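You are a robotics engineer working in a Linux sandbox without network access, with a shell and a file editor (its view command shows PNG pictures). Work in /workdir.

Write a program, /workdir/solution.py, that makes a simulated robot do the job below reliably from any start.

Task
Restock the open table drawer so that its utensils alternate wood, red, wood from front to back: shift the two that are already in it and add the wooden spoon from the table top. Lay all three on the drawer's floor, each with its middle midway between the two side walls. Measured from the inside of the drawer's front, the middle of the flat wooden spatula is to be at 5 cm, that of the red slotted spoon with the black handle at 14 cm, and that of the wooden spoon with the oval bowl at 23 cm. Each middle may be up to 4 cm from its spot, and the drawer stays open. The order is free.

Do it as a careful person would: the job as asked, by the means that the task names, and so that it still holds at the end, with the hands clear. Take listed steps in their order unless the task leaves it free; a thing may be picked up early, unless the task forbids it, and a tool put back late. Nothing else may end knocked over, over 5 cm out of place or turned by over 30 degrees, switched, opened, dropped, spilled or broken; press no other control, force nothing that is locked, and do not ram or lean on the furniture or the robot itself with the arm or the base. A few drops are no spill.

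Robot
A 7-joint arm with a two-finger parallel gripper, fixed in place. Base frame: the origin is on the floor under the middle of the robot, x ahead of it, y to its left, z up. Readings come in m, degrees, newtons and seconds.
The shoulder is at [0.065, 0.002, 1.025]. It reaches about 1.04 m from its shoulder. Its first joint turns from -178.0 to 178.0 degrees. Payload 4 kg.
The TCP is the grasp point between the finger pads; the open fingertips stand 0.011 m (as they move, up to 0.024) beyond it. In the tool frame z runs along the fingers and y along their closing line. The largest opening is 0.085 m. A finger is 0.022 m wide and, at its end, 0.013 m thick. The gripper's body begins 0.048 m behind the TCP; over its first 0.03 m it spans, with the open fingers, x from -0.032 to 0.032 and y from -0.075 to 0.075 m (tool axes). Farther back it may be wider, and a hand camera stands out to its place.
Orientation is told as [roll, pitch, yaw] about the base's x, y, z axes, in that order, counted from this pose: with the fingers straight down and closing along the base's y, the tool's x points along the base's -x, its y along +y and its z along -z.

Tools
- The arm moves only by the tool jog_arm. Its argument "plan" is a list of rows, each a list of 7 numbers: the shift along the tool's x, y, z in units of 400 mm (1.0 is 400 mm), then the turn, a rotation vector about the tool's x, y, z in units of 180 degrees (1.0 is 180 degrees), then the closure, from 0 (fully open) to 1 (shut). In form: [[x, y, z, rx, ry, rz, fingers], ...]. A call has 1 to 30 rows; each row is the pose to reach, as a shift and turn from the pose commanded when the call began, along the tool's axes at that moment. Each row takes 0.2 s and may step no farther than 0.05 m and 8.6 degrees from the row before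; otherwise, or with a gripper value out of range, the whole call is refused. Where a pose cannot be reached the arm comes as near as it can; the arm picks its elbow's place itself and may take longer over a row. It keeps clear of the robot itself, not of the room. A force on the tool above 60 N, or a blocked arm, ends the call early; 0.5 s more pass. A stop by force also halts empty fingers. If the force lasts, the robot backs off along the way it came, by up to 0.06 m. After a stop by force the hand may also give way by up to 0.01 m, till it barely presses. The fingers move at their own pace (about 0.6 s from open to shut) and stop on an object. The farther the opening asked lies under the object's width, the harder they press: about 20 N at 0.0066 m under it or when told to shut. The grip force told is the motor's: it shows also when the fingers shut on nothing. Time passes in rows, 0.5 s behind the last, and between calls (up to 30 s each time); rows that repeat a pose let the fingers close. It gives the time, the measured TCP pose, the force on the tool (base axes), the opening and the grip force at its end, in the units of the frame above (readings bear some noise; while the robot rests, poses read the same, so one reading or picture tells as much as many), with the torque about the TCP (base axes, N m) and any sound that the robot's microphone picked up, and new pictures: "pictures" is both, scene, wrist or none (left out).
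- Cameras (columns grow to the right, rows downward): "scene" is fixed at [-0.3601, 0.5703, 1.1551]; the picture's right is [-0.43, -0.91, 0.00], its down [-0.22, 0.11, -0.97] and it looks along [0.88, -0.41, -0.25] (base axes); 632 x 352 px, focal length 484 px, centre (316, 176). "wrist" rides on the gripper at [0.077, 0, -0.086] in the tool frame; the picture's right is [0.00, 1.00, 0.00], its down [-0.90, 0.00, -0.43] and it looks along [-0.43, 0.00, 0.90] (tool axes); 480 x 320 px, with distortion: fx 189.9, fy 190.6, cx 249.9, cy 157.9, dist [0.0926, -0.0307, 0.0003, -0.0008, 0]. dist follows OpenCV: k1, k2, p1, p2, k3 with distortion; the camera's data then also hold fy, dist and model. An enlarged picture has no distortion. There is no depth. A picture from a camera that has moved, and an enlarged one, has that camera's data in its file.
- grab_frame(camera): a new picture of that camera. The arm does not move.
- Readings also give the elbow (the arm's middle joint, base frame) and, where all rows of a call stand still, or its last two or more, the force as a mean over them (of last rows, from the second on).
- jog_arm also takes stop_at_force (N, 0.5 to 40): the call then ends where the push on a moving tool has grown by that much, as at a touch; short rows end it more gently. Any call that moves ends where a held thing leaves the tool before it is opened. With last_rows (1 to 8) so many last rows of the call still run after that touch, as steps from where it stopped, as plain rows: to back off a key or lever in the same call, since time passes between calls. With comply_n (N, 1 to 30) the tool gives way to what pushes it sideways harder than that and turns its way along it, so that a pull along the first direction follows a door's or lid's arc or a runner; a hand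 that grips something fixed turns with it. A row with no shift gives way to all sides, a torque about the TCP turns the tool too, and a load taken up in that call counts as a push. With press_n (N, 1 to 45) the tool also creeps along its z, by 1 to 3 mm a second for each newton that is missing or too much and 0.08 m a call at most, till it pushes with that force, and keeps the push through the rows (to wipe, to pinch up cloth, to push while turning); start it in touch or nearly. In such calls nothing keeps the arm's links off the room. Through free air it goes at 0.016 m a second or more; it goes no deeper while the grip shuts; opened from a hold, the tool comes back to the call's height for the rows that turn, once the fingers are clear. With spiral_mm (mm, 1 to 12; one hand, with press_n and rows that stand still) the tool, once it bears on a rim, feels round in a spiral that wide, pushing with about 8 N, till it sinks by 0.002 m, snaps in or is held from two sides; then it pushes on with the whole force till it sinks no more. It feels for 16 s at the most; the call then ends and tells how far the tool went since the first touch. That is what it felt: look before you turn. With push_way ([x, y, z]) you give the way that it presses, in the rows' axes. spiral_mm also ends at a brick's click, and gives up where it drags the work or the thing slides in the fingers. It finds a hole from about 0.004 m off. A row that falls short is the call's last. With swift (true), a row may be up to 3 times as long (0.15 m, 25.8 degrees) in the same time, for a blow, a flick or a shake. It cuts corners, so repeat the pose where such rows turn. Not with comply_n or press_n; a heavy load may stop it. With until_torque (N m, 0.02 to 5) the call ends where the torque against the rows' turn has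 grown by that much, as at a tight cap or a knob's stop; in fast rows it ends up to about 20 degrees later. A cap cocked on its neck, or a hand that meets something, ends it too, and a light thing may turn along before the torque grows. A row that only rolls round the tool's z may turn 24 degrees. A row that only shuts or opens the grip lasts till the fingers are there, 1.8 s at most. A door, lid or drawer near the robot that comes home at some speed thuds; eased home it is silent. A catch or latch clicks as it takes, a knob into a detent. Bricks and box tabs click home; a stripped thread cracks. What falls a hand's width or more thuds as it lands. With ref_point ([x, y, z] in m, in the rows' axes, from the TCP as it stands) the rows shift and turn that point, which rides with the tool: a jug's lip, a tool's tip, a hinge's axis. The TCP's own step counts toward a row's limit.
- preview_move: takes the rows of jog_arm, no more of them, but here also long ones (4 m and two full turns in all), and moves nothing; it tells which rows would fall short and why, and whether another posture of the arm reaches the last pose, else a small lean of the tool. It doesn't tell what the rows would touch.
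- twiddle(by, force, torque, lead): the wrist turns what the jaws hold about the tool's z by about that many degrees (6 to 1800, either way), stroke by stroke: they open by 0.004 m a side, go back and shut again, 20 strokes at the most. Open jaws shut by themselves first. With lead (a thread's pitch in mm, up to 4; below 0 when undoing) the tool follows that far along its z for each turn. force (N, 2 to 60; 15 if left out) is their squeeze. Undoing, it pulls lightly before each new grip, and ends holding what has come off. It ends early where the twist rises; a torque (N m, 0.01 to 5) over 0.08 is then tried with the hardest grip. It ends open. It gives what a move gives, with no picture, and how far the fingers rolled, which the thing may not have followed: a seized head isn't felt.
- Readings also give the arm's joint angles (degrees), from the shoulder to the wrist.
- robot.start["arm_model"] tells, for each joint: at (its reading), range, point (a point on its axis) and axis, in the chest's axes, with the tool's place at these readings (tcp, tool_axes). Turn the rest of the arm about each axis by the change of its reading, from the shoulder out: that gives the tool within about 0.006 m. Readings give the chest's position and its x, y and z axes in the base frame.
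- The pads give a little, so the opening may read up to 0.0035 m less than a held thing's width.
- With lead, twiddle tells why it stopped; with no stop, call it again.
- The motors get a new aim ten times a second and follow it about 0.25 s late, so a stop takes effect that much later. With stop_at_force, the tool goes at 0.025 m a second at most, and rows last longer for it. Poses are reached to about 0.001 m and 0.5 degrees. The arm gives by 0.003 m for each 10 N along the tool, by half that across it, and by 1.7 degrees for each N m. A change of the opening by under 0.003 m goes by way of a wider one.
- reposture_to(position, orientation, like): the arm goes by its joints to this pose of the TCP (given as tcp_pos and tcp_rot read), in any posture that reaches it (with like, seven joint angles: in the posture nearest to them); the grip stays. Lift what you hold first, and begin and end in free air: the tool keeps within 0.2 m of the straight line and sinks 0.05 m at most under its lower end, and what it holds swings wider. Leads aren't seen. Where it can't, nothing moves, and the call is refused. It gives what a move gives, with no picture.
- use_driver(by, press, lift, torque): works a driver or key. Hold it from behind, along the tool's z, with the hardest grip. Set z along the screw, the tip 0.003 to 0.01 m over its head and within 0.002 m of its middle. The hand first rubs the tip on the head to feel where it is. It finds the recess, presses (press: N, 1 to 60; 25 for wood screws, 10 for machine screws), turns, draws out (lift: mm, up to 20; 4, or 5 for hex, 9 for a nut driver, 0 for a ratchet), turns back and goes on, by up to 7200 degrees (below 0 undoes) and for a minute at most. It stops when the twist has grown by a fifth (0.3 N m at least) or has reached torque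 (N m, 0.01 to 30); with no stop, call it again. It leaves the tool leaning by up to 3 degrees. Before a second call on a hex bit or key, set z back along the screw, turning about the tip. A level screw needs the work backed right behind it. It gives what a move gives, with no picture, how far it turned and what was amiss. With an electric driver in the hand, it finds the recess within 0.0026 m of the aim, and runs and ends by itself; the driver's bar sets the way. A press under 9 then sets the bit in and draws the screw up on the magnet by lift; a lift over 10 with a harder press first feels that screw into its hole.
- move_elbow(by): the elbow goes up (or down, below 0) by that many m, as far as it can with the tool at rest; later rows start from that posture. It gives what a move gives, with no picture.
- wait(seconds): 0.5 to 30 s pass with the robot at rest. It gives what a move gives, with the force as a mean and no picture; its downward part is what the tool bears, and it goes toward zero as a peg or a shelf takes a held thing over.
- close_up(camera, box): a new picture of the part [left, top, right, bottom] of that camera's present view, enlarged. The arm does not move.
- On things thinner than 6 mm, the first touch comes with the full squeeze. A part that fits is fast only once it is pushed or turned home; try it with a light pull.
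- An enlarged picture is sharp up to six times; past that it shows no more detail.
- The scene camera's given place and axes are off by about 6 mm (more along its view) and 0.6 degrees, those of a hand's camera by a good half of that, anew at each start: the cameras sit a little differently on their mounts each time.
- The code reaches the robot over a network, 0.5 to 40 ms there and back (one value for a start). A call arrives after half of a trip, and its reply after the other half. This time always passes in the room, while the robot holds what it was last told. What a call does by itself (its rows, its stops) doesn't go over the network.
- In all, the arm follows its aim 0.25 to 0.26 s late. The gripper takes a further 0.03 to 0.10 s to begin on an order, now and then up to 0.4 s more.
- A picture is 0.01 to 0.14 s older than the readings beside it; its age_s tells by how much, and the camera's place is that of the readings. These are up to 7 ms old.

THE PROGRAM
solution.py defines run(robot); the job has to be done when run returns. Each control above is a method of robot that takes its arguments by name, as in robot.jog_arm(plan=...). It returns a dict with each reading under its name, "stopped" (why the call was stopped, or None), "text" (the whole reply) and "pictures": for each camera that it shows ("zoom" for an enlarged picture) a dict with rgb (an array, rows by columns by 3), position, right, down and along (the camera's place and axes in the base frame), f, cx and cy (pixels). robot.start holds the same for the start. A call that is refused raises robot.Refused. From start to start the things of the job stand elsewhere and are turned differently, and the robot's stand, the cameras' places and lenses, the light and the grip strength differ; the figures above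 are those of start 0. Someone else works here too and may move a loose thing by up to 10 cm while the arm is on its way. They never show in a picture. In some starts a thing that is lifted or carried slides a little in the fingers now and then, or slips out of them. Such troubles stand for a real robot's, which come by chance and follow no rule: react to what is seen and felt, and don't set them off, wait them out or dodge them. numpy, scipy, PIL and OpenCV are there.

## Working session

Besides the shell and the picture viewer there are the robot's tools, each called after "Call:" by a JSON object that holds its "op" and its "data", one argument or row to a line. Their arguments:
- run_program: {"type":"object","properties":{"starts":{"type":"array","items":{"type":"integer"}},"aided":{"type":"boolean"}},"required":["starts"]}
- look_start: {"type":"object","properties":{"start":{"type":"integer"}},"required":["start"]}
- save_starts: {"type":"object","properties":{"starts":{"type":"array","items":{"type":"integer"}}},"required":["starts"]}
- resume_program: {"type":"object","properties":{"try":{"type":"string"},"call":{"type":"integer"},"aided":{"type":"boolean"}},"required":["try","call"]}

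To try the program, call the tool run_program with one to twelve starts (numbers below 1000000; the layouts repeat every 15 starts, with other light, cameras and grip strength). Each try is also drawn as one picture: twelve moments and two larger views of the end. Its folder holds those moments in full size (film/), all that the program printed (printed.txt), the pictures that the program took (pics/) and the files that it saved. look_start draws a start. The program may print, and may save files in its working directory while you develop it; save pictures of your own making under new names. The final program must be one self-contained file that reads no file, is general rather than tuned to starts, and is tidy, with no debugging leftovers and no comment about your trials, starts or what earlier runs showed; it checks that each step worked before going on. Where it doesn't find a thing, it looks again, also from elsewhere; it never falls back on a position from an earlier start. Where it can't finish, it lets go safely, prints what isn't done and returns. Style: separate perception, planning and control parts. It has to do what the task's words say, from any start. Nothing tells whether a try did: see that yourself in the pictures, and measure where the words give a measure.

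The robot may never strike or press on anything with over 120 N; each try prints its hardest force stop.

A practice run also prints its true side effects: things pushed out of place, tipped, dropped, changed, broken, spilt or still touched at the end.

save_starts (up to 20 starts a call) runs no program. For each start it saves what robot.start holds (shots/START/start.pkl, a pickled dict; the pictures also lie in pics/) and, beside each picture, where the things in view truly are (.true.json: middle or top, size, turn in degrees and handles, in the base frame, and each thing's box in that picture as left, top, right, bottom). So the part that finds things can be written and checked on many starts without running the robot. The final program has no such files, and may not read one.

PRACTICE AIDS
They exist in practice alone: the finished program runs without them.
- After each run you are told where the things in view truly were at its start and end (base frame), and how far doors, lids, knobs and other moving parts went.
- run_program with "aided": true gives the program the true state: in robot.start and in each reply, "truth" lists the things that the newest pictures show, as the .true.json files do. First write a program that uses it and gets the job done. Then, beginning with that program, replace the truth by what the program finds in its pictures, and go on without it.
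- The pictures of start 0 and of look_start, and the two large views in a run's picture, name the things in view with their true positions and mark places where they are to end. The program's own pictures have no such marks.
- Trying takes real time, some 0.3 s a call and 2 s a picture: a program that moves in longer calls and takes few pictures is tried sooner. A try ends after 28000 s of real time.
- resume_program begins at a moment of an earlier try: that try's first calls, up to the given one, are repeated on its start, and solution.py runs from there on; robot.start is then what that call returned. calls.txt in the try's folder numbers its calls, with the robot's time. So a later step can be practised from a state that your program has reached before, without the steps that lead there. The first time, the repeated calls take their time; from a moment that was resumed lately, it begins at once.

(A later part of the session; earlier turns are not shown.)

View /workdir/dev/v.png

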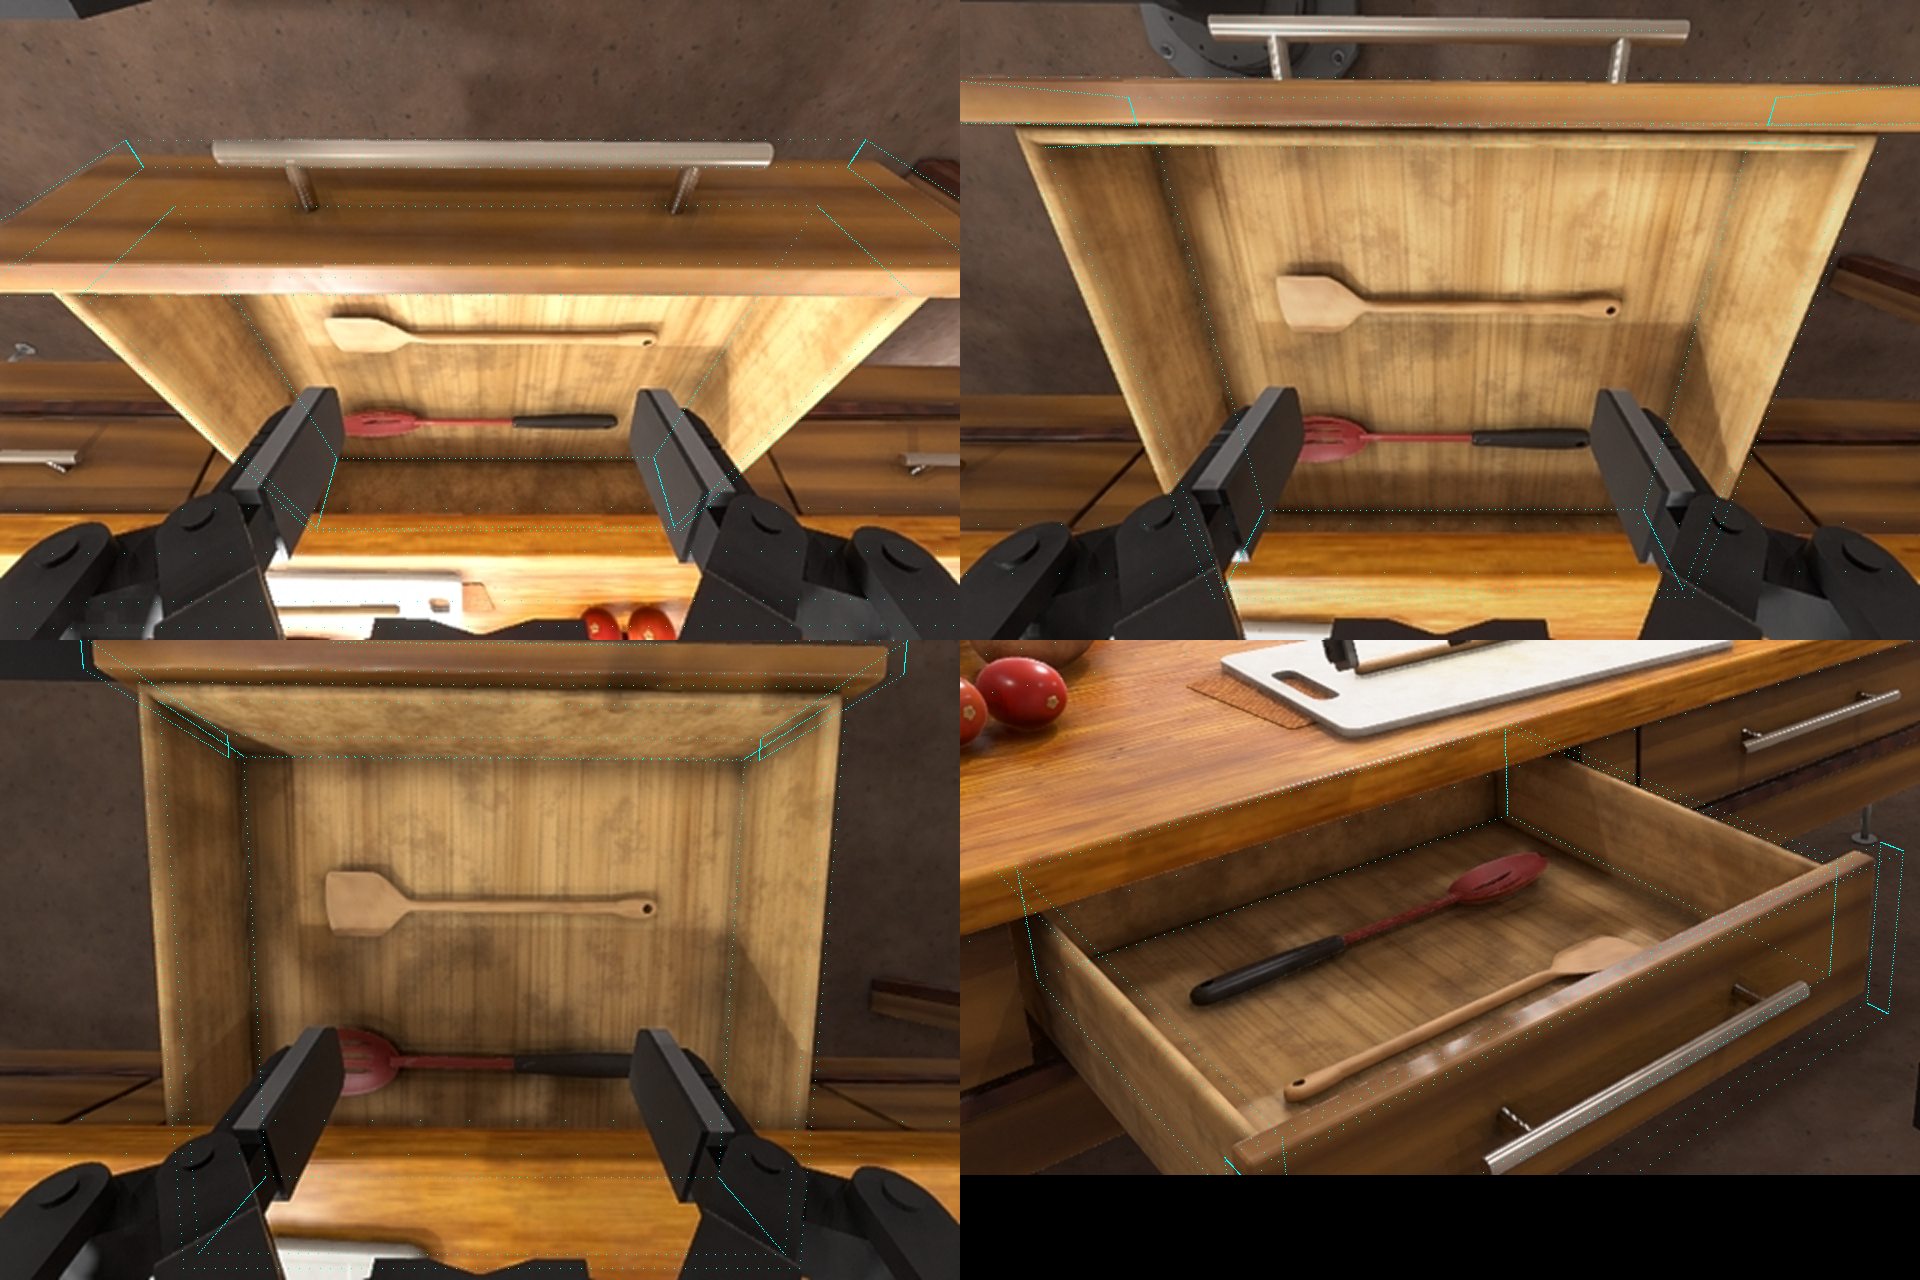

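View /workdir/dev/v2.png

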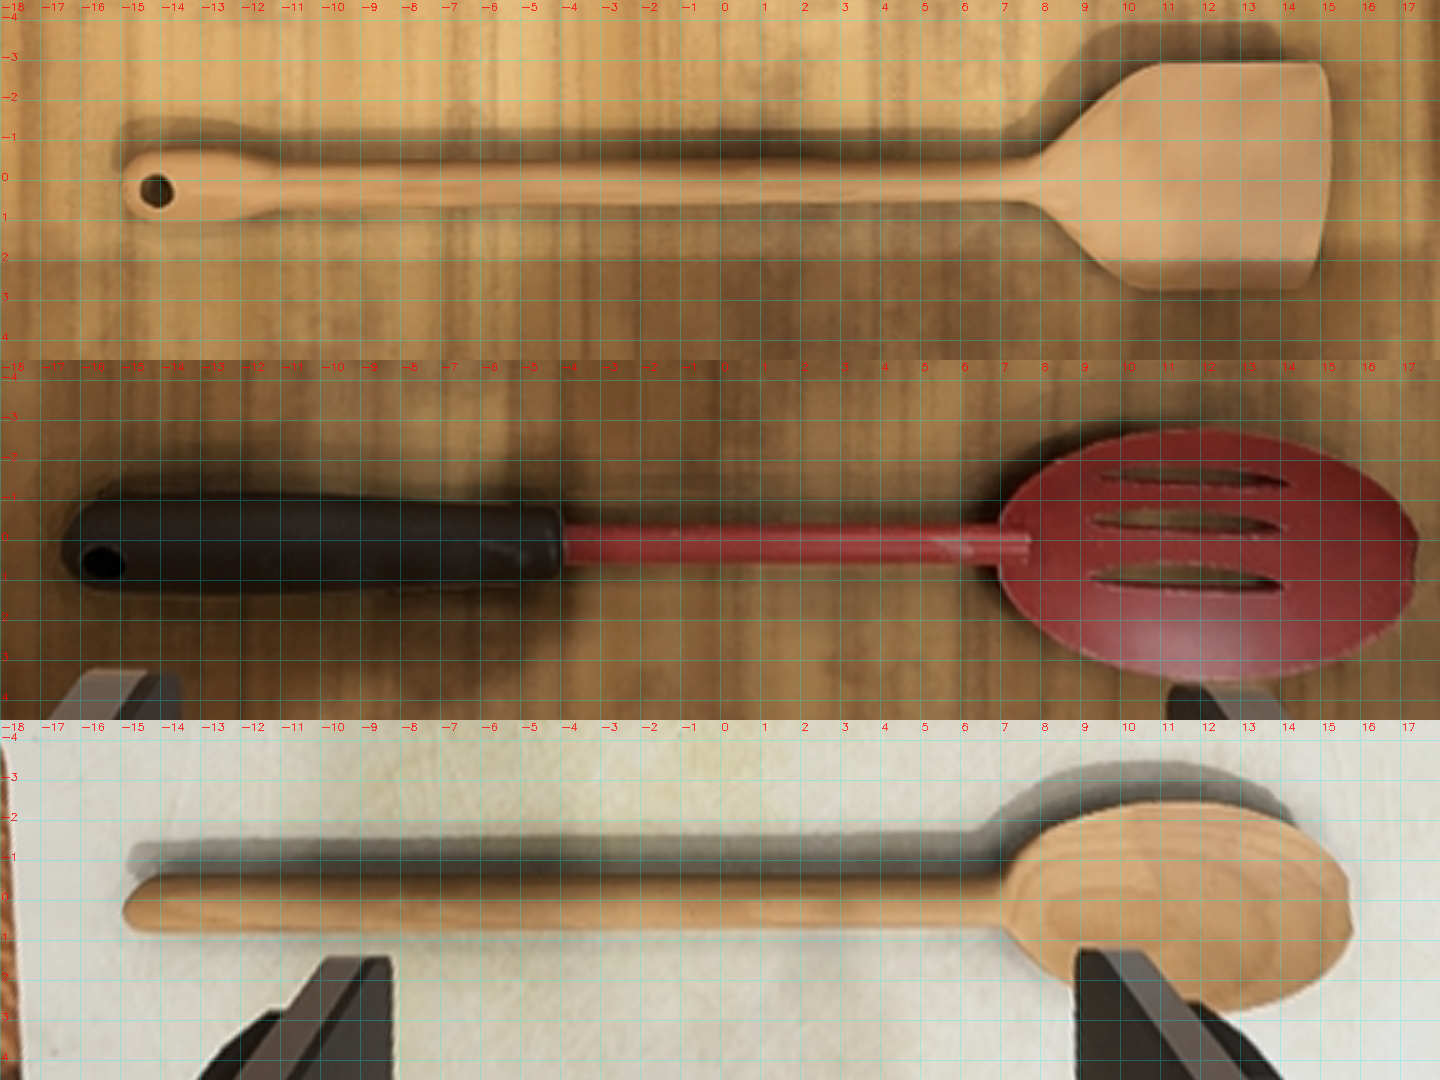

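```bash
mkdir -p /workdir/parts; cd /workdir/parts; cat > 1_models.py <<'E'
"""Restock the open drawer: spatula, slotted spoon and wooden spoon from front to back.

The program finds the drawer, then repeats "look, choose a step, do it" until its pictures
show all three utensils in place. A step either carries a utensil to its spot or, where the
hand has no room to grasp it, first rakes it into the open with the fingertips.

Parts: models, geometry, perception, planning, control, the job.

Unless said otherwise, places are in the drawer's frame, in metres. Its origin lies on the
room's floor under the middle of the inside of the drawer's front; x runs into the table,
y to the left and z up. Angles are in degrees, poses are 4 x 4 matrices.
"""
import itertools
from dataclasses import dataclass, replace

import cv2
import numpy as np
from scipy.optimize import least_squares
from scipy.spatial.transform import Rotation

# ======================================================================================
# Models: the shapes of the furniture, the utensils and the hand
# ======================================================================================

HALF_WIDTH, DEPTH, WALL = 0.225, 0.40, 0.012        # the drawer's inside and its walls
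FLOOR_Z, RIM_Z = 0.754, 0.845
PANEL_X, PANEL_HALF, PANEL_Z = -0.031, 0.249, (0.735, 0.859)    # the drawer's face
TABLE_Z = (0.864, 0.900)                            # under and upper side of the table top
EDGE_X = 0.285                                      # the table's edge, the drawer drawn out
BOARD = 0.011                                       # what a chopping board adds to the table

ALLOWED_ERROR = 0.04                                # from a utensil's middle to its spot
WANTED_ERROR = 0.024


@dataclass(frozen=True, eq=False)
class Kind:
    """A utensil. Stations run along it from its middle towards its head."""
    name: str
    spot: float         # where its middle belongs, from the inside of the drawer's front
    profile: tuple      # (station, half width, height of the outline over the support)
    neck: float         # the station where the head begins
    thick: tuple        # the height of the top of the handle and of the head
    balance: float      # the station of the centre of mass
    grips: tuple        # stations fit for the fingers, the best first
    wooden: bool

    def half_width(self, station):
        return np.interp(station, *np.array(self.profile).T[:2])

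    def height(self, station):
        return np.interp(station, *np.array(self.profile).T[::2])

    @property
    def half_length(self):
        return self.profile[-1][0]


def oval(start, end, half_width, height):
    """The profile of an oval bowl, from just past its neck to its tip."""
    return tuple(((start + end) / 2 - (end - start) / 2 * np.cos(a), half_width * np.sin(a), height)
                 for a in np.radians(np.arange(30, 181, 10)))


SPATULA = Kind(
    "wooden spatula", 0.05,
    ((-0.1485, 0.0, 0.006), (-0.146, 0.0055, 0.006), (-0.140, 0.0085, 0.006),
     (-0.125, 0.0085, 0.006), (-0.113, 0.0057, 0.006), (0.074, 0.0052, 0.006),
     (0.079, 0.007, 0.006), (0.089, 0.017, 0.006), (0.099, 0.0255, 0.006),
     (0.107, 0.0283, 0.006), (0.144, 0.0283, 0.006), (0.147, 0.02, 0.006), (0.1485, 0.0, 0.006)),
    neck=0.074, thick=(0.011, 0.011), balance=0.015,
    grips=(0.01, -0.02, 0.04, -0.05, -0.08), wooden=True)
SLOTTED = Kind(
    "red slotted spoon", 0.14,
    ((-0.162, 0.0, 0.009), (-0.158, 0.008, 0.009), (-0.150, 0.012, 0.009), (-0.12, 0.0125, 0.009),
     (-0.08, 0.011, 0.010), (-0.042, 0.009, 0.011), (-0.040, 0.005, 0.011), (0.066, 0.005, 0.014))
    + oval(0.066, 0.162, 0.032, 0.019),
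    neck=0.066, thick=(0.018, 0.023), balance=-0.025,
    grips=(-0.06, -0.08, -0.015, 0.01, -0.105, 0.035), wooden=False)
SPOON = Kind(
    "wooden spoon", 0.23,
    ((-0.1495, 0.0, 0.006), (-0.147, 0.005, 0.006), (-0.141, 0.007, 0.006), (0.068, 0.0062, 0.009))
    + oval(0.067, 0.1495, 0.024, 0.013),
    neck=0.068, thick=(0.014, 0.016), balance=0.01,
    grips=(0.01, -0.015, 0.035, -0.04, -0.07), wooden=True)
KINDS = (SPATULA, SLOTTED, SPOON)

MAX_OPENING, FINGER_HALF, FINGER_THICK = 0.085, 0.011, 0.013
SHOULDER = np.array([0.06, 0.0, 1.025])             # base frame
WRIST_BACK = 0.31                                   # from the TCP back to the wrist
WRIST_REACH = 0.722                                 # from the shoulder to the wrist, at most
HAND_BOXES = (                                      # tool frame: low corner, high corner
    ((-0.016, -0.075, -0.094), (0.016, 0.075, -0.035)),     # outer finger links
    ((-0.032, -0.040, -0.100), (0.032, 0.040, -0.048)),     # body
    ((-0.054, -0.018, -0.120), (-0.030, 0.018, -0.082)),    # connector
    ((0.064, -0.015, -0.116), (0.094, 0.015, -0.083)),      # camera
    ((0.030, -0.015, -0.122), (0.099, 0.015, -0.098)),      # its bracket
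    ((0.035, -0.048, -0.162), (0.079, 0.048, -0.139)))      # housing on the last link
HAND_CYLINDERS = ((0.040, -0.20, -0.098), (0.050, -0.36, -0.20))    # radius, from z, to z


def tip_reach(opening):
    """How far the fingertips stand beyond the TCP; they swing on 57 mm links."""
    return 0.024 - 0.057 + np.sqrt(0.057 ** 2 - (opening / 2 - 0.005) ** 2)


@dataclass(frozen=True)
class Lying:
    """A utensil at rest: its middle, the heading of its head and the height of its support."""
    kind: Kind
    x: float
    y: float
    yaw: float
    z: float

    @property
    def pose(self):
        return pose_of((self.x, self.y, self.z), turn(UP, self.yaw))

    @property
    def axis(self):
        return heading(self.yaw)

    @property
    def in_drawer(self):
        return self.z < RIM_Z

    @property
    def error(self):
        """The distance from its middle to its spot."""
        return float(np.hypot(self.x - self.kind.spot, self.y)) if self.in_drawer else np.inf

    def at(self, station):
        """The point of the support under a station."""
        return np.array([self.x, self.y, self.z]) + station * self.axis


# ======================================================================================
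# Geometry
# ======================================================================================

UP = np.array([0.0, 0.0, 1.0])


def unit(vector):
    return np.asarray(vector, float) / np.linalg.norm(vector)


def wrap(angle, period=360.0):
    return (angle + period / 2) % period - period / 2


def heading(yaw):
    return np.array([np.cos(np.radians(yaw)), np.sin(np.radians(yaw)), 0.0])


def bearing(vector):
    return float(np.degrees(np.arctan2(vector[1], vector[0])))


def turn(axis, angle):
    return Rotation.from_rotvec(unit(axis) * angle, degrees=True).as_matrix()


def pose_of(position, rotation=None):
    pose = np.eye(4)
    pose[:3, 3] = position
    if rotation is not None:
        pose[:3, :3] = rotation
    return pose


def shifted(pose, shift):
    return pose_of(pose[:3, 3] + shift, pose[:3, :3])


def at_height(pose, z):
    return shifted(pose, (z - pose[2, 3]) * UP)


def transform(pose, points):
    return np.asarray(points) @ pose[:3, :3].T + pose[:3, 3]


def pointing_down(tool_x):
    """The tool's axes with the fingers straight down and its x along a level direction."""
    return np.column_stack([tool_x, np.cross(-UP, tool_x), -UP])


def difference(a, b):
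    """The shift and the rotation vector that lead from pose a to pose b, along a's axes."""
    step = np.linalg.inv(a) @ b
    return step[:3, 3], Rotation.from_matrix(step[:3, :3]).as_rotvec(degrees=True)


def between(a, b, share):
    shift, spin = difference(a, b)
    return a @ pose_of(shift * share, Rotation.from_rotvec(spin * share, degrees=True).as_matrix())


def subdivide(path, length, angle):
    """The path's poses after the first, with more put between them to keep the steps small."""
    poses = []
    for a, b in zip(path, path[1:]):
        shift, spin = difference(a, b)
        count = max(1, int(np.ceil(max(np.linalg.norm(shift) / length, np.linalg.norm(spin) / angle))))
        poses += [between(a, b, (i + 1) / count) for i in range(count)]
    return poses


def line_points(a, b, spacing):
    return np.linspace(a, b, max(2, int(np.ceil(np.linalg.norm(np.subtract(b, a)) / spacing)) + 1))


def box_edge_points(low, high, spacing=0.007):
    corners = [np.array(c) for c in itertools.product(*zip(low, high))]
    return np.vstack([line_points(a, b, spacing) for a, b in itertools.combinations(corners, 2)
                      if np.count_nonzero(a != b) == 1])


E
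cat > 3_planning.py <<'E'
# ======================================================================================
# Planning
# ======================================================================================

SAFE_Z = 1.01           # with the TCP this high the hand clears the table and the drawer
MARGIN = 0.006          # kept between the hand and the furniture
HOVER = 0.05            # the hand stops this far over a grasp for a last look
GRASP_ROOM = 0.028      # the fingers open this much wider than a handle
RELEASE_ROOM = 0.012


def finger_boxes(opening):
    tip, inner = tip_reach(opening), opening / 2
    boxes = [((-0.020, -inner - 0.032, tip - 0.075), (0.020, inner + 0.032, tip - 0.044))]
    for low, high in ((inner, inner + FINGER_THICK), (-inner - FINGER_THICK, -inner)):
        boxes.append(((-FINGER_HALF, low, tip - 0.044), (FINGER_HALF, high, tip)))
    return boxes


def finger_points(opening):
    return np.vstack([box_edge_points(*box) for box in finger_boxes(opening)])


def body_points():
    points = [box_edge_points(*box) for box in HAND_BOXES]
    for (radius, back, front), angle in itertools.product(HAND_CYLINDERS, range(0, 360, 30)):
        points.append(line_points(radius * heading(angle) + back * UP,
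                                  radius * heading(angle) + front * UP, 0.015))
    return np.vstack(points)


BODY_POINTS = body_points()


def utensil_points(kind):
    """Points round a utensil, in its own frame."""
    stations = np.linspace(-kind.half_length, kind.half_length, 41)
    return np.vstack([np.column_stack([stations, side * kind.half_width(stations), kind.height(stations)])
                      for side in (-1, 1)])


class Obstacles:
    """Boxes, each with its own frame, that tell how far they are from a set of points."""

    def __init__(self, boxes):
        self.boxes = [(np.linalg.inv(frame), np.add(low, high) / 2, np.subtract(high, low) / 2)
                      for frame, low, high in boxes]

    @classmethod
    def furniture(cls, edge):
        side, back = HALF_WIDTH + WALL, DEPTH + WALL
        boxes = [((edge, -2, TABLE_Z[0]), (2, 2, TABLE_Z[1])),
                 ((-WALL, HALF_WIDTH, FLOOR_Z), (back, side, RIM_Z)),
                 ((-WALL, -side, FLOOR_Z), (back, -HALF_WIDTH, RIM_Z)),
                 ((-WALL, -side, FLOOR_Z), (0, side, RIM_Z)),
                 ((DEPTH, -side, FLOOR_Z), (back, side, RIM_Z)),
                 ((PANEL_X, -PANEL_HALF, PANEL_Z[0]), (-WALL, PANEL_HALF, PANEL_Z[1]))]
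        return cls([(np.eye(4), low, high) for low, high in boxes])

    @classmethod
    def utensils(cls, items):
        boxes = []
        for item in items:
            kind = item.kind
            for (a, b), top in zip(((-kind.half_length, kind.neck), (kind.neck, kind.half_length)), kind.thick):
                half = kind.half_width(np.linspace(a, b, 20)).max()
                boxes.append((item.pose, (a, -half, -0.01), (b, half, top)))
        return cls(boxes)

    def distance(self, points):
        """The least distance to the points; it is negative if one of them is inside a box."""
        least = np.inf
        for into, middle, half in self.boxes:
            out = np.abs(transform(into, points) - middle) - half
            inside = np.minimum(out.max(axis=1), 0)
            least = min(least, (np.linalg.norm(np.maximum(out, 0), axis=1) + inside).min())
        return least


@dataclass
class Transfer:
    """Grasp a utensil, carry it and lay it down."""
    item: Lying
    width: float        # of the handle at the grasp
    grasp: np.ndarray
    carry: list         # from the lift to just over the place
    place: np.ndarray

    @property
    def path(self):
        return ([at_height(self.grasp, max(SAFE_Z, self.grasp[2, 3] + 0.09)), self.grasp] + self.carry
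                + [self.place, at_height(self.place, SAFE_Z)])


@dataclass
class Rake:
    """Set the fingertips down behind a utensil, or on it, and pull it along."""
    item: Lying
    opening: float
    way_in: list        # from high up to just over the hook
    pull: list          # from the hook on, with the fingertips on the support

    @property
    def path(self):
        return self.way_in + self.pull + [at_height(self.pull[-1], self.way_in[0][2, 3])]


class Planner:
    """Proposes moves, the best first, that keep clear of the furniture and the other utensils."""

    def __init__(self, drawer, item, others):
        self.item, self.kind, self.edge = item, item.kind, drawer.edge
        self.shoulder = transform(np.linalg.inv(drawer.pose), SHOULDER)
        self.furniture = Obstacles.furniture(drawer.edge)
        self.others = Obstacles.utensils(others)
        self.itself = Obstacles.utensils([item])

    def is_clear(self, path, opening, support, held=None, margin=MARGIN):
        """Whether the arm reaches along the path, with room for the hand and what it holds."""
        fingers = finger_points(opening)
        hand = np.vstack([BODY_POINTS, fingers])
        for pose in path[:1] + subdivide(path, 0.012, 5.0):
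            if np.linalg.norm(transform(pose, (0, 0, -WRIST_BACK)) - self.shoulder) > WRIST_REACH:
                return False
            points = transform(pose, hand)
            if (points[:len(BODY_POINTS), 2].min() < support + MARGIN
                    or self.furniture.distance(points) < margin or self.others.distance(points) < 0.002):
                return False
            if held is not None and self.furniture.distance(transform(pose, held)) < 0.0:
                return False
        return True

    # ---- carrying ----

    def is_free(self, goal):
        """Whether the utensil can lie at the goal without touching another."""
        return self.others.distance(transform(goal.pose, utensil_points(self.kind))) > 0.004

    def grasp_pose(self, item, station, side, roll, pitch):
        """The tool, shut round the handle with its lowest corner on the support.

        side is 1 with the camera towards the head; roll leans the hand about the handle
        and pitch along it.
        """
        axes = pointing_down(side * item.axis)
        axes = turn(item.axis, roll) @ turn(axes[:, 1], pitch) @ axes
        width = 2 * self.kind.half_width(station)
        tool = pose_of(item.at(station) + self.kind.height(station) * UP, axes)
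        sunk = item.z - transform(tool, finger_points(width))[:, 2].min()
        return shifted(tool, axes[:, 2] * sunk / axes[2, 2])

    def transfers(self, depth):
        """Ways to lay the utensil across the drawer at the given depth."""
        item, kind = self.item, self.kind
        choices = itertools.product(enumerate(kind.grips), (1, -1), (0, 5, -5, 10, -10), (0, 15, -15, 28, -28))
        for (_, station), side, roll, pitch in sorted(
                choices, key=lambda c: c[0][0] + abs(c[2]) / 4 + abs(c[3]) / 10 - 0.1 * c[1]):
            width = 2 * kind.half_width(station)
            grasp = self.grasp_pose(item, station, side, roll, pitch)
            above = at_height(grasp, max(SAFE_Z, grasp[2, 3] + 0.09))
            if (self.itself.distance(transform(grasp, BODY_POINTS)) < 0.004
                    or not self.is_clear([grasp, above], width + GRASP_ROOM, item.z)):
                continue
            held = transform(np.linalg.inv(grasp) @ item.pose, utensil_points(kind))
            for yaw in sorted((90, -90), key=lambda a: abs(wrap(a - item.yaw))):
                place = self.place_pose(Lying(kind, depth, 0.0, yaw, FLOOR_Z), station, side, roll, pitch, held)
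                for carry in self.carries(grasp, place) if place is not None else ():
                    if self.is_clear(carry + [place], width, FLOOR_Z, held):
                        yield Transfer(item, width, grasp, carry, place)
                        break

    def place_pose(self, goal, station, side, roll, pitch, held):
        """The tool at the release. Near a wall it leans away and stays a little short of the goal."""
        opening = 2 * self.kind.half_width(station) + RELEASE_ROOM
        choices = itertools.product(np.arange(-0.02, 0.021, 0.004), range(-20, 21, 5))
        for miss, lean in sorted(choices, key=lambda c: abs(c[0]) / 0.004 + abs(c[1]) / 6):
            spot = replace(goal, x=goal.x + miss)
            if abs(lean - roll) > 20 or not self.is_free(spot):
                continue
            place = self.grasp_pose(spot, station, side, lean, pitch)
            lowest = min(transform(place, finger_points(opening))[:, 2].min() - 0.001,
                         transform(place, held)[:, 2].min() - 0.004)
            place = shifted(place, (FLOOR_Z - lowest) * UP)
            if self.is_clear([place, at_height(place, SAFE_Z)], opening, FLOOR_Z):
                return place
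        return None

    def carries(self, grasp, place):
        """Low paths from grasp to place that stay over the table and the drawer."""
        lifted, over = shifted(grasp, 0.035 * UP), shifted(place, 0.03 * UP)
        if self.item.in_drawer:
            yield [lifted, over]
            halfway = between(lifted, over, 0.5)[:3, 3]
            yield [lifted, pose_of(halfway, lifted[:3, :3]), pose_of(halfway, over[:3, :3]), over]
            return
        lane, height = self.edge + 0.11, lifted[2, 3] + 0.01
        yield [lifted, pose_of((lane, lifted[1, 3], height), lifted[:3, :3]),
               pose_of((lane, over[1, 3], height), over[:3, :3]), at_height(over, height), over]

    # ---- raking ----

    @staticmethod
    def rake_pose(tip, way, lean, side, opening):
        """The tool leaning along `way` with the leading edge of its fingertips at `tip`."""
        axes = pointing_down(side * way)
        axes = turn(np.cross(UP, way), lean) @ axes
        return pose_of(tip - axes @ (side * FINGER_HALF, 0, tip_reach(opening)), axes)

    def rakes(self):
        """Ways to pull the utensil to where it can be grasped."""
        item, kind = self.item, self.kind
        open_place = np.array([self.edge / 2, 0, 0]) if item.in_drawer else self.shoulder
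        across = np.cross(UP, item.axis)
        across *= np.sign(across @ (open_place - item.at(kind.balance))) or 1.0
        ways = [across]
        square = max((heading(a) for a in range(0, 360, 90)), key=lambda w: w @ across)
        if item.in_drawer:
            ways.insert(0, square)
        for (station, opening, beyond), way in itertools.product(self.hooks(), ways):
            rake = self.rake(station, opening, beyond, way, open_place)
            yield from rake

    def hooks(self):
        """(station, opening, how far the fingertips go past the middle line), the surest first."""
        kind = self.kind
        stations = sorted(np.arange(-0.135, kind.neck - 0.015, 0.02), key=lambda s: abs(s - kind.balance))
        yield kind.balance, 0.055, kind.half_width(kind.balance - 0.04) + 0.016
        for room in (0.016, 0.008):
            for station in stations:
                yield station, 0.0, kind.half_width(station) + room
        head = (kind.neck + kind.half_length) / 2
        for beyond in (0.002, -0.008):
            yield head, 0.0, beyond
            yield from ((station, 0.0, beyond) for station in stations if kind.half_width(station) > -beyond)

    def rake(self, station, opening, beyond, way, open_place):
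        item, kind = self.item, self.kind
        slant = abs(way @ item.axis)
        beyond = (beyond + slant * (opening / 2 + FINGER_THICK)) / np.sqrt(1 - slant ** 2)
        hook = item.at(station) - beyond * way
        length = self.pull_length(station, way, open_place)
        end = hook + (length + max(beyond, 0.0)) * way
        lift = (kind.thick[int(station > kind.neck)] + 0.007) * UP
        on_top = lift * 0.4 * (beyond < kind.half_width(station))
        leans = [(1, a) for a in (15, 25, 35, 41, 45, 48, 51)] + [(-1, a) for a in (15, 30, 45, 55, 60, 64, 68)]
        for side, lean in leans:
            first = self.rake_pose(hook, way, lean, side, opening)
            if not self.is_clear([shifted(first, on_top), shifted(first, lift)], opening, item.z, margin=0.004):
                continue
            for last_lean in sorted({min(lean, 20), min(lean, 35), lean}):
                pull = [self.rake_pose(hook + share * (end - hook), way, lean + eased * (last_lean - lean), side, opening)
                        for share, eased in ((0, 0), (0.25, 0.1), (0.5, 0.3), (1, 1))]
                way_in = [shifted(pose, lift) for pose in pull[::-1]]
                way_in.insert(0, at_height(way_in[0], max(SAFE_Z, item.z + 0.13)))
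                if (self.is_clear(way_in, opening, item.z, margin=0.004)
                        and self.is_clear([shifted(pose, on_top) for pose in pull], opening, item.z, margin=0.004)):
                    yield Rake(item, opening, way_in, pull)
                    break

    def pull_length(self, station, way, open_place):
        """How far to pull: into the open, short of the other utensils and the table's edge."""
        item, kind = self.item, self.kind
        wanted = np.clip((open_place - item.at(station)) @ way - 0.025, 0.04, 0.13 if item.in_drawer else 0.09)
        points = utensil_points(kind)
        gain = np.ones(len(points))
        if abs(station - kind.balance) > 0.02:      # it swings about its far end
            pivot = -np.sign(station - kind.balance) * (kind.half_length - 0.04)
            gain = np.maximum((points[:, 0] - pivot) / (station - pivot), 0)
        points = transform(item.pose, points)
        for length in np.arange(wanted, 0.03, -0.01):
            moved = points + length * gain[:, None] * way
            if item.in_drawer and self.others.distance(moved) > 0.012:
                return length
            if not item.in_drawer and moved[:, 0].min() > self.edge + 0.04:
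                return length
        return 0.03


def viewpoint(mount, eye, target, right):
    """The tool pose that puts the hand's camera at `eye`, with `target` in sight over the fingers."""
    def frame(sight, across):
        third = unit(np.cross(sight, across))
        return np.column_stack([sight, np.cross(third, sight), third])

    sight = unit(mount[:3, 2] - 0.3 * mount[:3, 1])
    axes = frame(unit(np.subtract(target, eye)), right) @ frame(sight, mount[:3, 0]).T
    return pose_of(eye - axes @ mount[:3, 3], axes)


def swing(start, end, long_way):
    """A path round the shoulder between two high poses (base frame), turning either way round."""
    a, b = start[:3, 3] - SHOULDER, end[:3, 3] - SHOULDER
    sweep = bearing(b) - bearing(a)
    spin = wrap(bearing(end[:3, 1]) - bearing(start[:3, 1]))
    if long_way:
        spin -= 360 * np.sign(spin or 1)
    unspun = pose_of(start[:3, 3], turn(UP, -spin) @ end[:3, :3])
    count = int(max(abs(spin) / 45, abs(sweep) / 20)) + 1
    path = []
    for share in np.arange(1, count + 1) / count:
        radius = np.hypot(*a[:2]) * (1 - share) + np.hypot(*b[:2]) * share
        place = radius * heading(bearing(a) + share * sweep) + (a[2] + share * (b[2] - a[2])) * UP
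        path.append(pose_of(SHOULDER + place, turn(UP, share * spin) @ between(start, unspun, share)[:3, :3]))
    return path


E
cat > 4_control.py <<'E'
# ======================================================================================
# Control
# ======================================================================================

class Setback(Exception):
    """A step went otherwise than planned; the job looks again and plans anew."""


class Arm:
    """Moves the tool along paths that are given in the base frame."""

    TOOL_AT_REST = np.diag([-1.0, 1.0, -1.0])

    def __init__(self, robot):
        self.robot = robot
        self.reading = robot.start
        self.opening = MAX_OPENING      # as last asked for

    @property
    def pose(self):
        axes = Rotation.from_euler("xyz", self.reading["tcp_rot"], degrees=True).as_matrix()
        return pose_of(self.reading["tcp_pos"], axes @ self.TOOL_AT_REST)

    @property
    def width(self):
        return self.reading["grip_width"]

    def rows(self, poses):
        closure = float(np.clip(1 - self.opening / MAX_OPENING, 0, 1))
        steps = (difference(self.pose, pose) for pose in poses)
        return [[*map(float, shift / 0.4), *map(float, spin / 180), closure] for shift, spin in steps]

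    def can_follow(self, path):
        try:
            reply = self.robot.preview_move(plan=self.rows(path))
        except self.robot.Refused:
            return False
        return "would fall short" not in reply

    def follow(self, path, pace=0.03, guard=None, **options):
        """Goes along the path at `pace` metres a row. Returns why it stopped early, or None."""
        poses = subdivide([self.pose] + list(path), pace, 7.0)
        if guard:
            options["stop_at_force"] = guard
        for first in range(0, len(poses), 22):
            part = poses[first:first + 22]
            self.reading = self.robot.jog_arm(plan=self.rows(part + part[-1:]), **options)
            if self.reading["stopped"]:
                return self.reading["stopped"]
        return None

    def move(self, path, pace=0.03, guard=None):
        """Goes along the path and checks that the tool has arrived."""
        for _ in range(2):
            stopped = self.follow(path, pace, guard)
            if stopped:
                raise Setback(stopped)
            shift, spin = map(np.linalg.norm, difference(self.pose, path[-1]))
            if shift < 0.002 and spin < 0.8:
                return
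            if shift > 0.02 or spin > 5:
                break
            path = path[-1:]
        if shift > 0.004 or spin > 2:
            raise Setback("the arm fell short of a pose")

    def set_fingers(self, opening):
        self.opening = opening
        self.reading = self.robot.jog_arm(plan=self.rows([self.pose] * 2))

    def travel(self, path, opening=MAX_OPENING):
        """Swings to the path's first pose, provided that the arm can follow the rest from there."""
        for long_way in (False, True):
            way = swing(self.pose, path[0], long_way)
            if self.can_follow(way + path[1:]):
                self.opening = opening
                self.move(way)
                return True
        return False


E
cat > 5_job.py <<'E'
class Hands:
    """Carries out the planner's moves, checking each stage by touch and by the grip."""

    GUARD = 8.0     # N: an unforeseen contact ends a move near the furniture
    TOUCH = 3.0     # N: a contact that is sought

    def __init__(self, arm, eyes):
        self.arm, self.eyes = arm, eyes
        self.way_out = []

    def in_base(self, path):
        return [self.eyes.drawer.pose @ pose for pose in path]

    @property
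    def pose(self):
        return np.linalg.inv(self.eyes.drawer.pose) @ self.arm.pose

    def move(self, path, pace=0.015, guard=GUARD):
        self.arm.move(self.in_base(path), pace, guard)

    def feel_down(self, lowest):
        """Sinks towards a pose until something is touched. Returns the height left over it."""
        self.arm.follow(self.in_base([lowest]), 0.005, self.TOUCH)
        return self.pose[2, 3] - lowest[2, 3]

    def transfer(self, plan):
        """Returns False, without having moved, if the arm can't follow the plan."""
        opening = plan.width + GRASP_ROOM
        if not self.arm.travel(self.in_base(plan.path), opening):
            return False
        self.move([shifted(plan.grasp, HOVER * UP)])
        self.eyes.confirm(plan.item)
        self.grasp(plan, opening)
        self.move(plan.carry)
        self.check_grip(plan)
        left = self.feel_down(plan.place)
        print("place left", left, self.arm.width)
        self.arm.set_fingers(plan.width + RELEASE_ROOM)
        self.move([at_height(self.pose, SAFE_Z)])
        return True

    def grasp(self, plan, opening):
        sunk = plan.item.z - transform(plan.grasp, finger_points(opening))[:, 2].min()
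        touching = shifted(plan.grasp, sunk * UP)
        high = self.feel_down(shifted(touching, -(BOARD + 0.004) * UP)) - (BOARD + 0.004)
        print("grasp touch", high)
        if high > 0.005:
            raise Setback("a finger came down on something")
        self.arm.follow(self.in_base([shifted(plan.grasp, (high + 0.001) * UP)]), 0.005)
        self.arm.set_fingers(0.0)
        print("grip", self.arm.width, plan.width, self.arm.reading["contact_force"])
        self.check_grip(plan)

    def check_grip(self, plan):
        if not max(0.003, plan.width - 0.008) < self.arm.width < plan.width + 0.006:
            raise Setback(f"the fingers don't hold the {plan.item.kind.name}")

    def rake(self, plan):
        """Returns False, without having moved, if the arm can't follow the plan."""
        if not self.arm.travel(self.in_base(plan.path), plan.opening):
            return False
        self.move(plan.way_in[1:])
        high = self.feel_down(shifted(plan.pull[0], -0.003 * UP)) - 0.003
        print("rake touch", high)
        rise = high + 0.002 if high < 0.003 else high - 0.0005
        pull = [shifted(pose, rise * UP) for pose in plan.pull]
        stopped = self.arm.follow(self.in_base(pull), 0.008, 12.0)
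        print("rake", stopped, self.arm.reading["contact_force"])
        self.move([plan.path[-1]])
        return True


E
cat > 9_dev_truth.py <<'E'
import pickle, time
@dataclass
class Drawer:
    pose: np.ndarray
    edge: float
TN={'wooden spatula':SPATULA,'slotted spoon':SLOTTED,'wooden spoon':SPOON}
class Eyes:
    def __init__(s,arm):
        s.arm=arm; s.robot=arm.robot; s.log=[]; s.T={}
        P=s.robot.start['pictures']['wrist']; s.lens=P
        s.mount=np.linalg.inv(arm.pose)@pose_of(P['position'],np.column_stack([P['right'],P['down'],P['along']]))
        s.note(s.robot.start)
        t=s.T['spoon drawer']; sp=s.T['wooden spoon']['centre']
        yaw=t['yaw']+90
        s.drawer=Drawer(pose_of(np.array([*t['top'][:2],0])-.2*heading(yaw),turn(UP,yaw)),EDGE_X)
        for c,P in s.robot.start['pictures'].items(): s.log.append(dict(tag='start_'+c,pic=P,tool=arm.pose,w=arm.width,truth=dict(s.T),drawer=s.drawer.pose))
    def note(s,o):
        for t in o.get('truth') or []: s.T[t['name']]=t
    def item(s,name):
        t=s.T[name]; I=np.linalg.inv(s.drawer.pose); c=transform(I,t['centre'])
        return Lying(TN[name],c[0],c[1],wrap(t['yaw']-bearing(s.drawer.pose[:3,0])),FLOOR_Z if c[2]<.85 else TABLE_Z[1]+BOARD)
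    def shot(s,tag,pts=None):
        if pts is None: o=s.robot.grab_frame(camera='wrist')
        else:
            q=transform(np.linalg.inv(s.arm.pose@s.mount)@s.drawer.pose,pts); uv=q[:,:2]/q[:,2:]*s.lens['f']+[s.lens['cx'],s.lens['cy']]
            lo=np.clip(uv.min(0),0,[480,320]); hi=np.clip(uv.max(0),0,[480,320])
            o=s.robot.close_up(camera='wrist',box=[float(x) for x in (*lo,*hi)])
        s.note(o); s.log.append(dict(tag=tag,pic=list(o['pictures'].values())[0],tool=s.arm.pose,w=s.arm.width,truth=dict(s.T),drawer=s.drawer.pose))
    def go(s,eyes,target,right):
        sh=transform(np.linalg.inv(s.drawer.pose),SHOULDER)
        for eye in eyes:
          for k in (0,.06,.12,.18,.24):
            e=np.array(eye)+k*unit(sh-np.array(eye))
            P=viewpoint(s.mount,e,target,right)
            if np.linalg.norm(transform(P,(0,0,-WRIST_BACK))-sh)<WRIST_REACH-.02 and s.arm.travel([s.drawer.pose@P]): print('view',k,s.arm.reading['joint angles']); return True
        print('NO VIEW')
    def survey(s):
        s.go([(-.03,0,1.2)],(.17,0,FLOOR_Z),(0,1,0))
        s.shot('front'); s.shot('frontz',[(x,y,FLOOR_Z) for x in (-.01,.4) for y in (-.235,.235)])
    def side(s):
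        s.go([(.12,.1,1.17)],(.15,0,FLOOR_Z),(1,0,0)); s.shot('side')
    def table(s):
        s.go([(.25,-.25,1.25)],(.47,-.25,.9),(0,1,0)); s.shot('table'); s.shot('tablez',[(x,y,.9) for x in (.3,.65) for y in (-.55,.05)])
    def confirm(s,item):
        s.shot('hover'); n=s.item([k for k,v in TN.items() if v is item.kind][0])
        if np.hypot(n.x-item.x,n.y-item.y)>.005: print('MOVED',item,n); raise Setback('moved')
def fmt(i): return f"{i.kind.name} {i.x:.3f} {i.y:.3f} {i.yaw:.0f} z{i.z}"
def run(robot):
    arm=Arm(robot); eyes=Eyes(arm); hands=Hands(arm,eyes)
    try:
        eyes.survey(); eyes.side()
        for step in range(10):
            if step: eyes.survey()
            items=[eyes.item(n) for n in TN]; print('T',arm.reading['time_s'],[fmt(i) for i in items])
            todo=[i for i in items if i.error>WANTED_ERROR]
            if not todo: print('DONE'); break
            item=todo[0]
            if not item.in_drawer: eyes.table(); item=eyes.item('wooden spoon')
            pl=Planner(eyes.drawer,item,[i for i in items if i.kind is not item.kind])
            t=time.process_time()
            try:
                for n,p in enumerate(itertools.islice(pl.transfers(item.kind.spot),8)):
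                    print('transfer',n,time.process_time()-t,p.grasp[:3,2:].T.round(3).tolist(),p.place[:3,2:].T.round(3).tolist())
                    if hands.transfer(p): break
                else:
                    for n,p in enumerate(itertools.islice(pl.rakes(),20)):
                        print('rake',n,time.process_time()-t,p.opening,p.pull[0][:3,2:].T.round(3).tolist(),p.pull[-1][:3,2:].T.round(3).tolist())
                        if hands.rake(p): break
                    else: print('NO PLAN'); break
            except Setback as e:
                print('SETBACK',e,hands.pose[:3,3].round(3),arm.reading['contact_force'])
                arm.set_fingers(.035); arm.follow([at_height(arm.pose,SAFE_Z)],.015,10)
    finally:
        pickle.dump(eyes.log,open('log.pkl','wb'))
E
cd ..; cat parts/1_models.py parts/3_planning.py parts/4_control.py parts/5_job.py parts/9_dev_truth.py > solution.py; python3 -c "
import solution as S, numpy as np, time
d=S.Drawer(S.pose_of((.263,.435,0)),.285)
sp=S.Lying(S.SPATULA,.132,0,-90,.754); sl=S.Lying(S.SLOTTED,.277,-.02,-91,.754); ws=S.Lying(S.SPOON,.461,-.262,-90,.911)
sp2=S.replace(sp,x=.06); sl2=S.replace(sl,x=.14)
for it,o in [(sp,[sl]),(sl,[sp2]),(ws,[sp2,sl2])]+[(S.replace(sl,x=x),[sp2]) for x in (.29,.30,.31,.32,.33,.34,.35)]:
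    t=time.time(); pl=S.Planner(d,it,o); p=next(pl.transfers(it.kind.spot),None)
    if p: print('T',p.grasp[:3,2:].T.round(3).tolist(),p.place[:3,2:].T.round(3).tolist(),time.time()-t)
    else:
        t1=time.time()-t; p=next(pl.rakes(),None); print(it.x,'R',p and (p.opening,p.pull[0][:3].T.round(3)[[0,2,3]].tolist(),p.pull[-1][:3,2:].T.round(3).tolist()),t1,time.time()-t)
"
```

```text
T [[0.0, 0.0, -1.0], [0.132, -0.01, 0.778]] [[-0.342, -0.0, -0.94], [0.066, -0.01, 0.786]] 0.9998295307159424
0.277 R (0.055, [[-0.669, 0.0, -0.743], [0.743, -0.0, -0.669], [0.297, 0.005, 0.775]], [[0.342, -0.0, -0.94], [0.171, 0.005, 0.776]]) 3.192868232727051 3.316815137863159
T [[0.174, 0.0, -0.985], [0.458, -0.272, 0.938]] [[0.342, 0.0, -0.94], [0.218, -0.01, 0.786]] 1.010803461074829
0.29 R (0.055, [[0.5, -0.009, 0.866], [0.866, -0.015, -0.5], [0.305, 0.005, 0.773]], [[0.342, -0.006, -0.94], [0.171, 0.007, 0.776]]) 3.3830103874206543 3.582347869873047
0.3 R (0.0, [[0.438, -0.0, 0.899], [0.899, -0.0, -0.438], [0.305, 0.015, 0.774]], [[0.342, -0.0, -0.94], [0.173, 0.015, 0.78]]) 3.4161112308502197 3.7507059574127197
0.31 R (0.0, [[0.438, -0.0, 0.899], [0.899, -0.0, -0.438], [0.314, -0.045, 0.774]], [[0.342, -0.0, -0.94], [0.212, -0.045, 0.78]]) 3.2082016468048096 4.158122777938843
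0.32 R (0.0, [[0.5, -0.0, 0.866], [0.866, -0.0, -0.5], [0.305, -0.134, 0.775]], [[0.342, -0.0, -0.94], [0.19, -0.134, 0.78]]) 3.04476261138916 5.881357192993164
0.33 R (0.0, [[0.438, -0.0, 0.899], [0.899, -0.0, -0.438], [0.314, -0.134, 0.774]], [[0.342, -0.0, -0.94], [0.2, -0.134, 0.78]]) 2.7474844455718994 5.732825517654419
0.34 R (0.0, [[0.375, -0.0, 0.927], [0.927, -0.0, -0.375], [0.322, -0.134, 0.773]], [[0.342, -0.0, -0.94], [0.21, -0.134, 0.78]]) 3.296596050262451 6.2490925788879395
0.35 R (0.0, [[0.375, -0.0, 0.927], [0.927, -0.0, -0.375], [0.322, -0.134, 0.773]], [[0.342, -0.0, -0.94], [0.212, -0.134, 0.78]]) 3.3634729385375977 7.826717138290405
```

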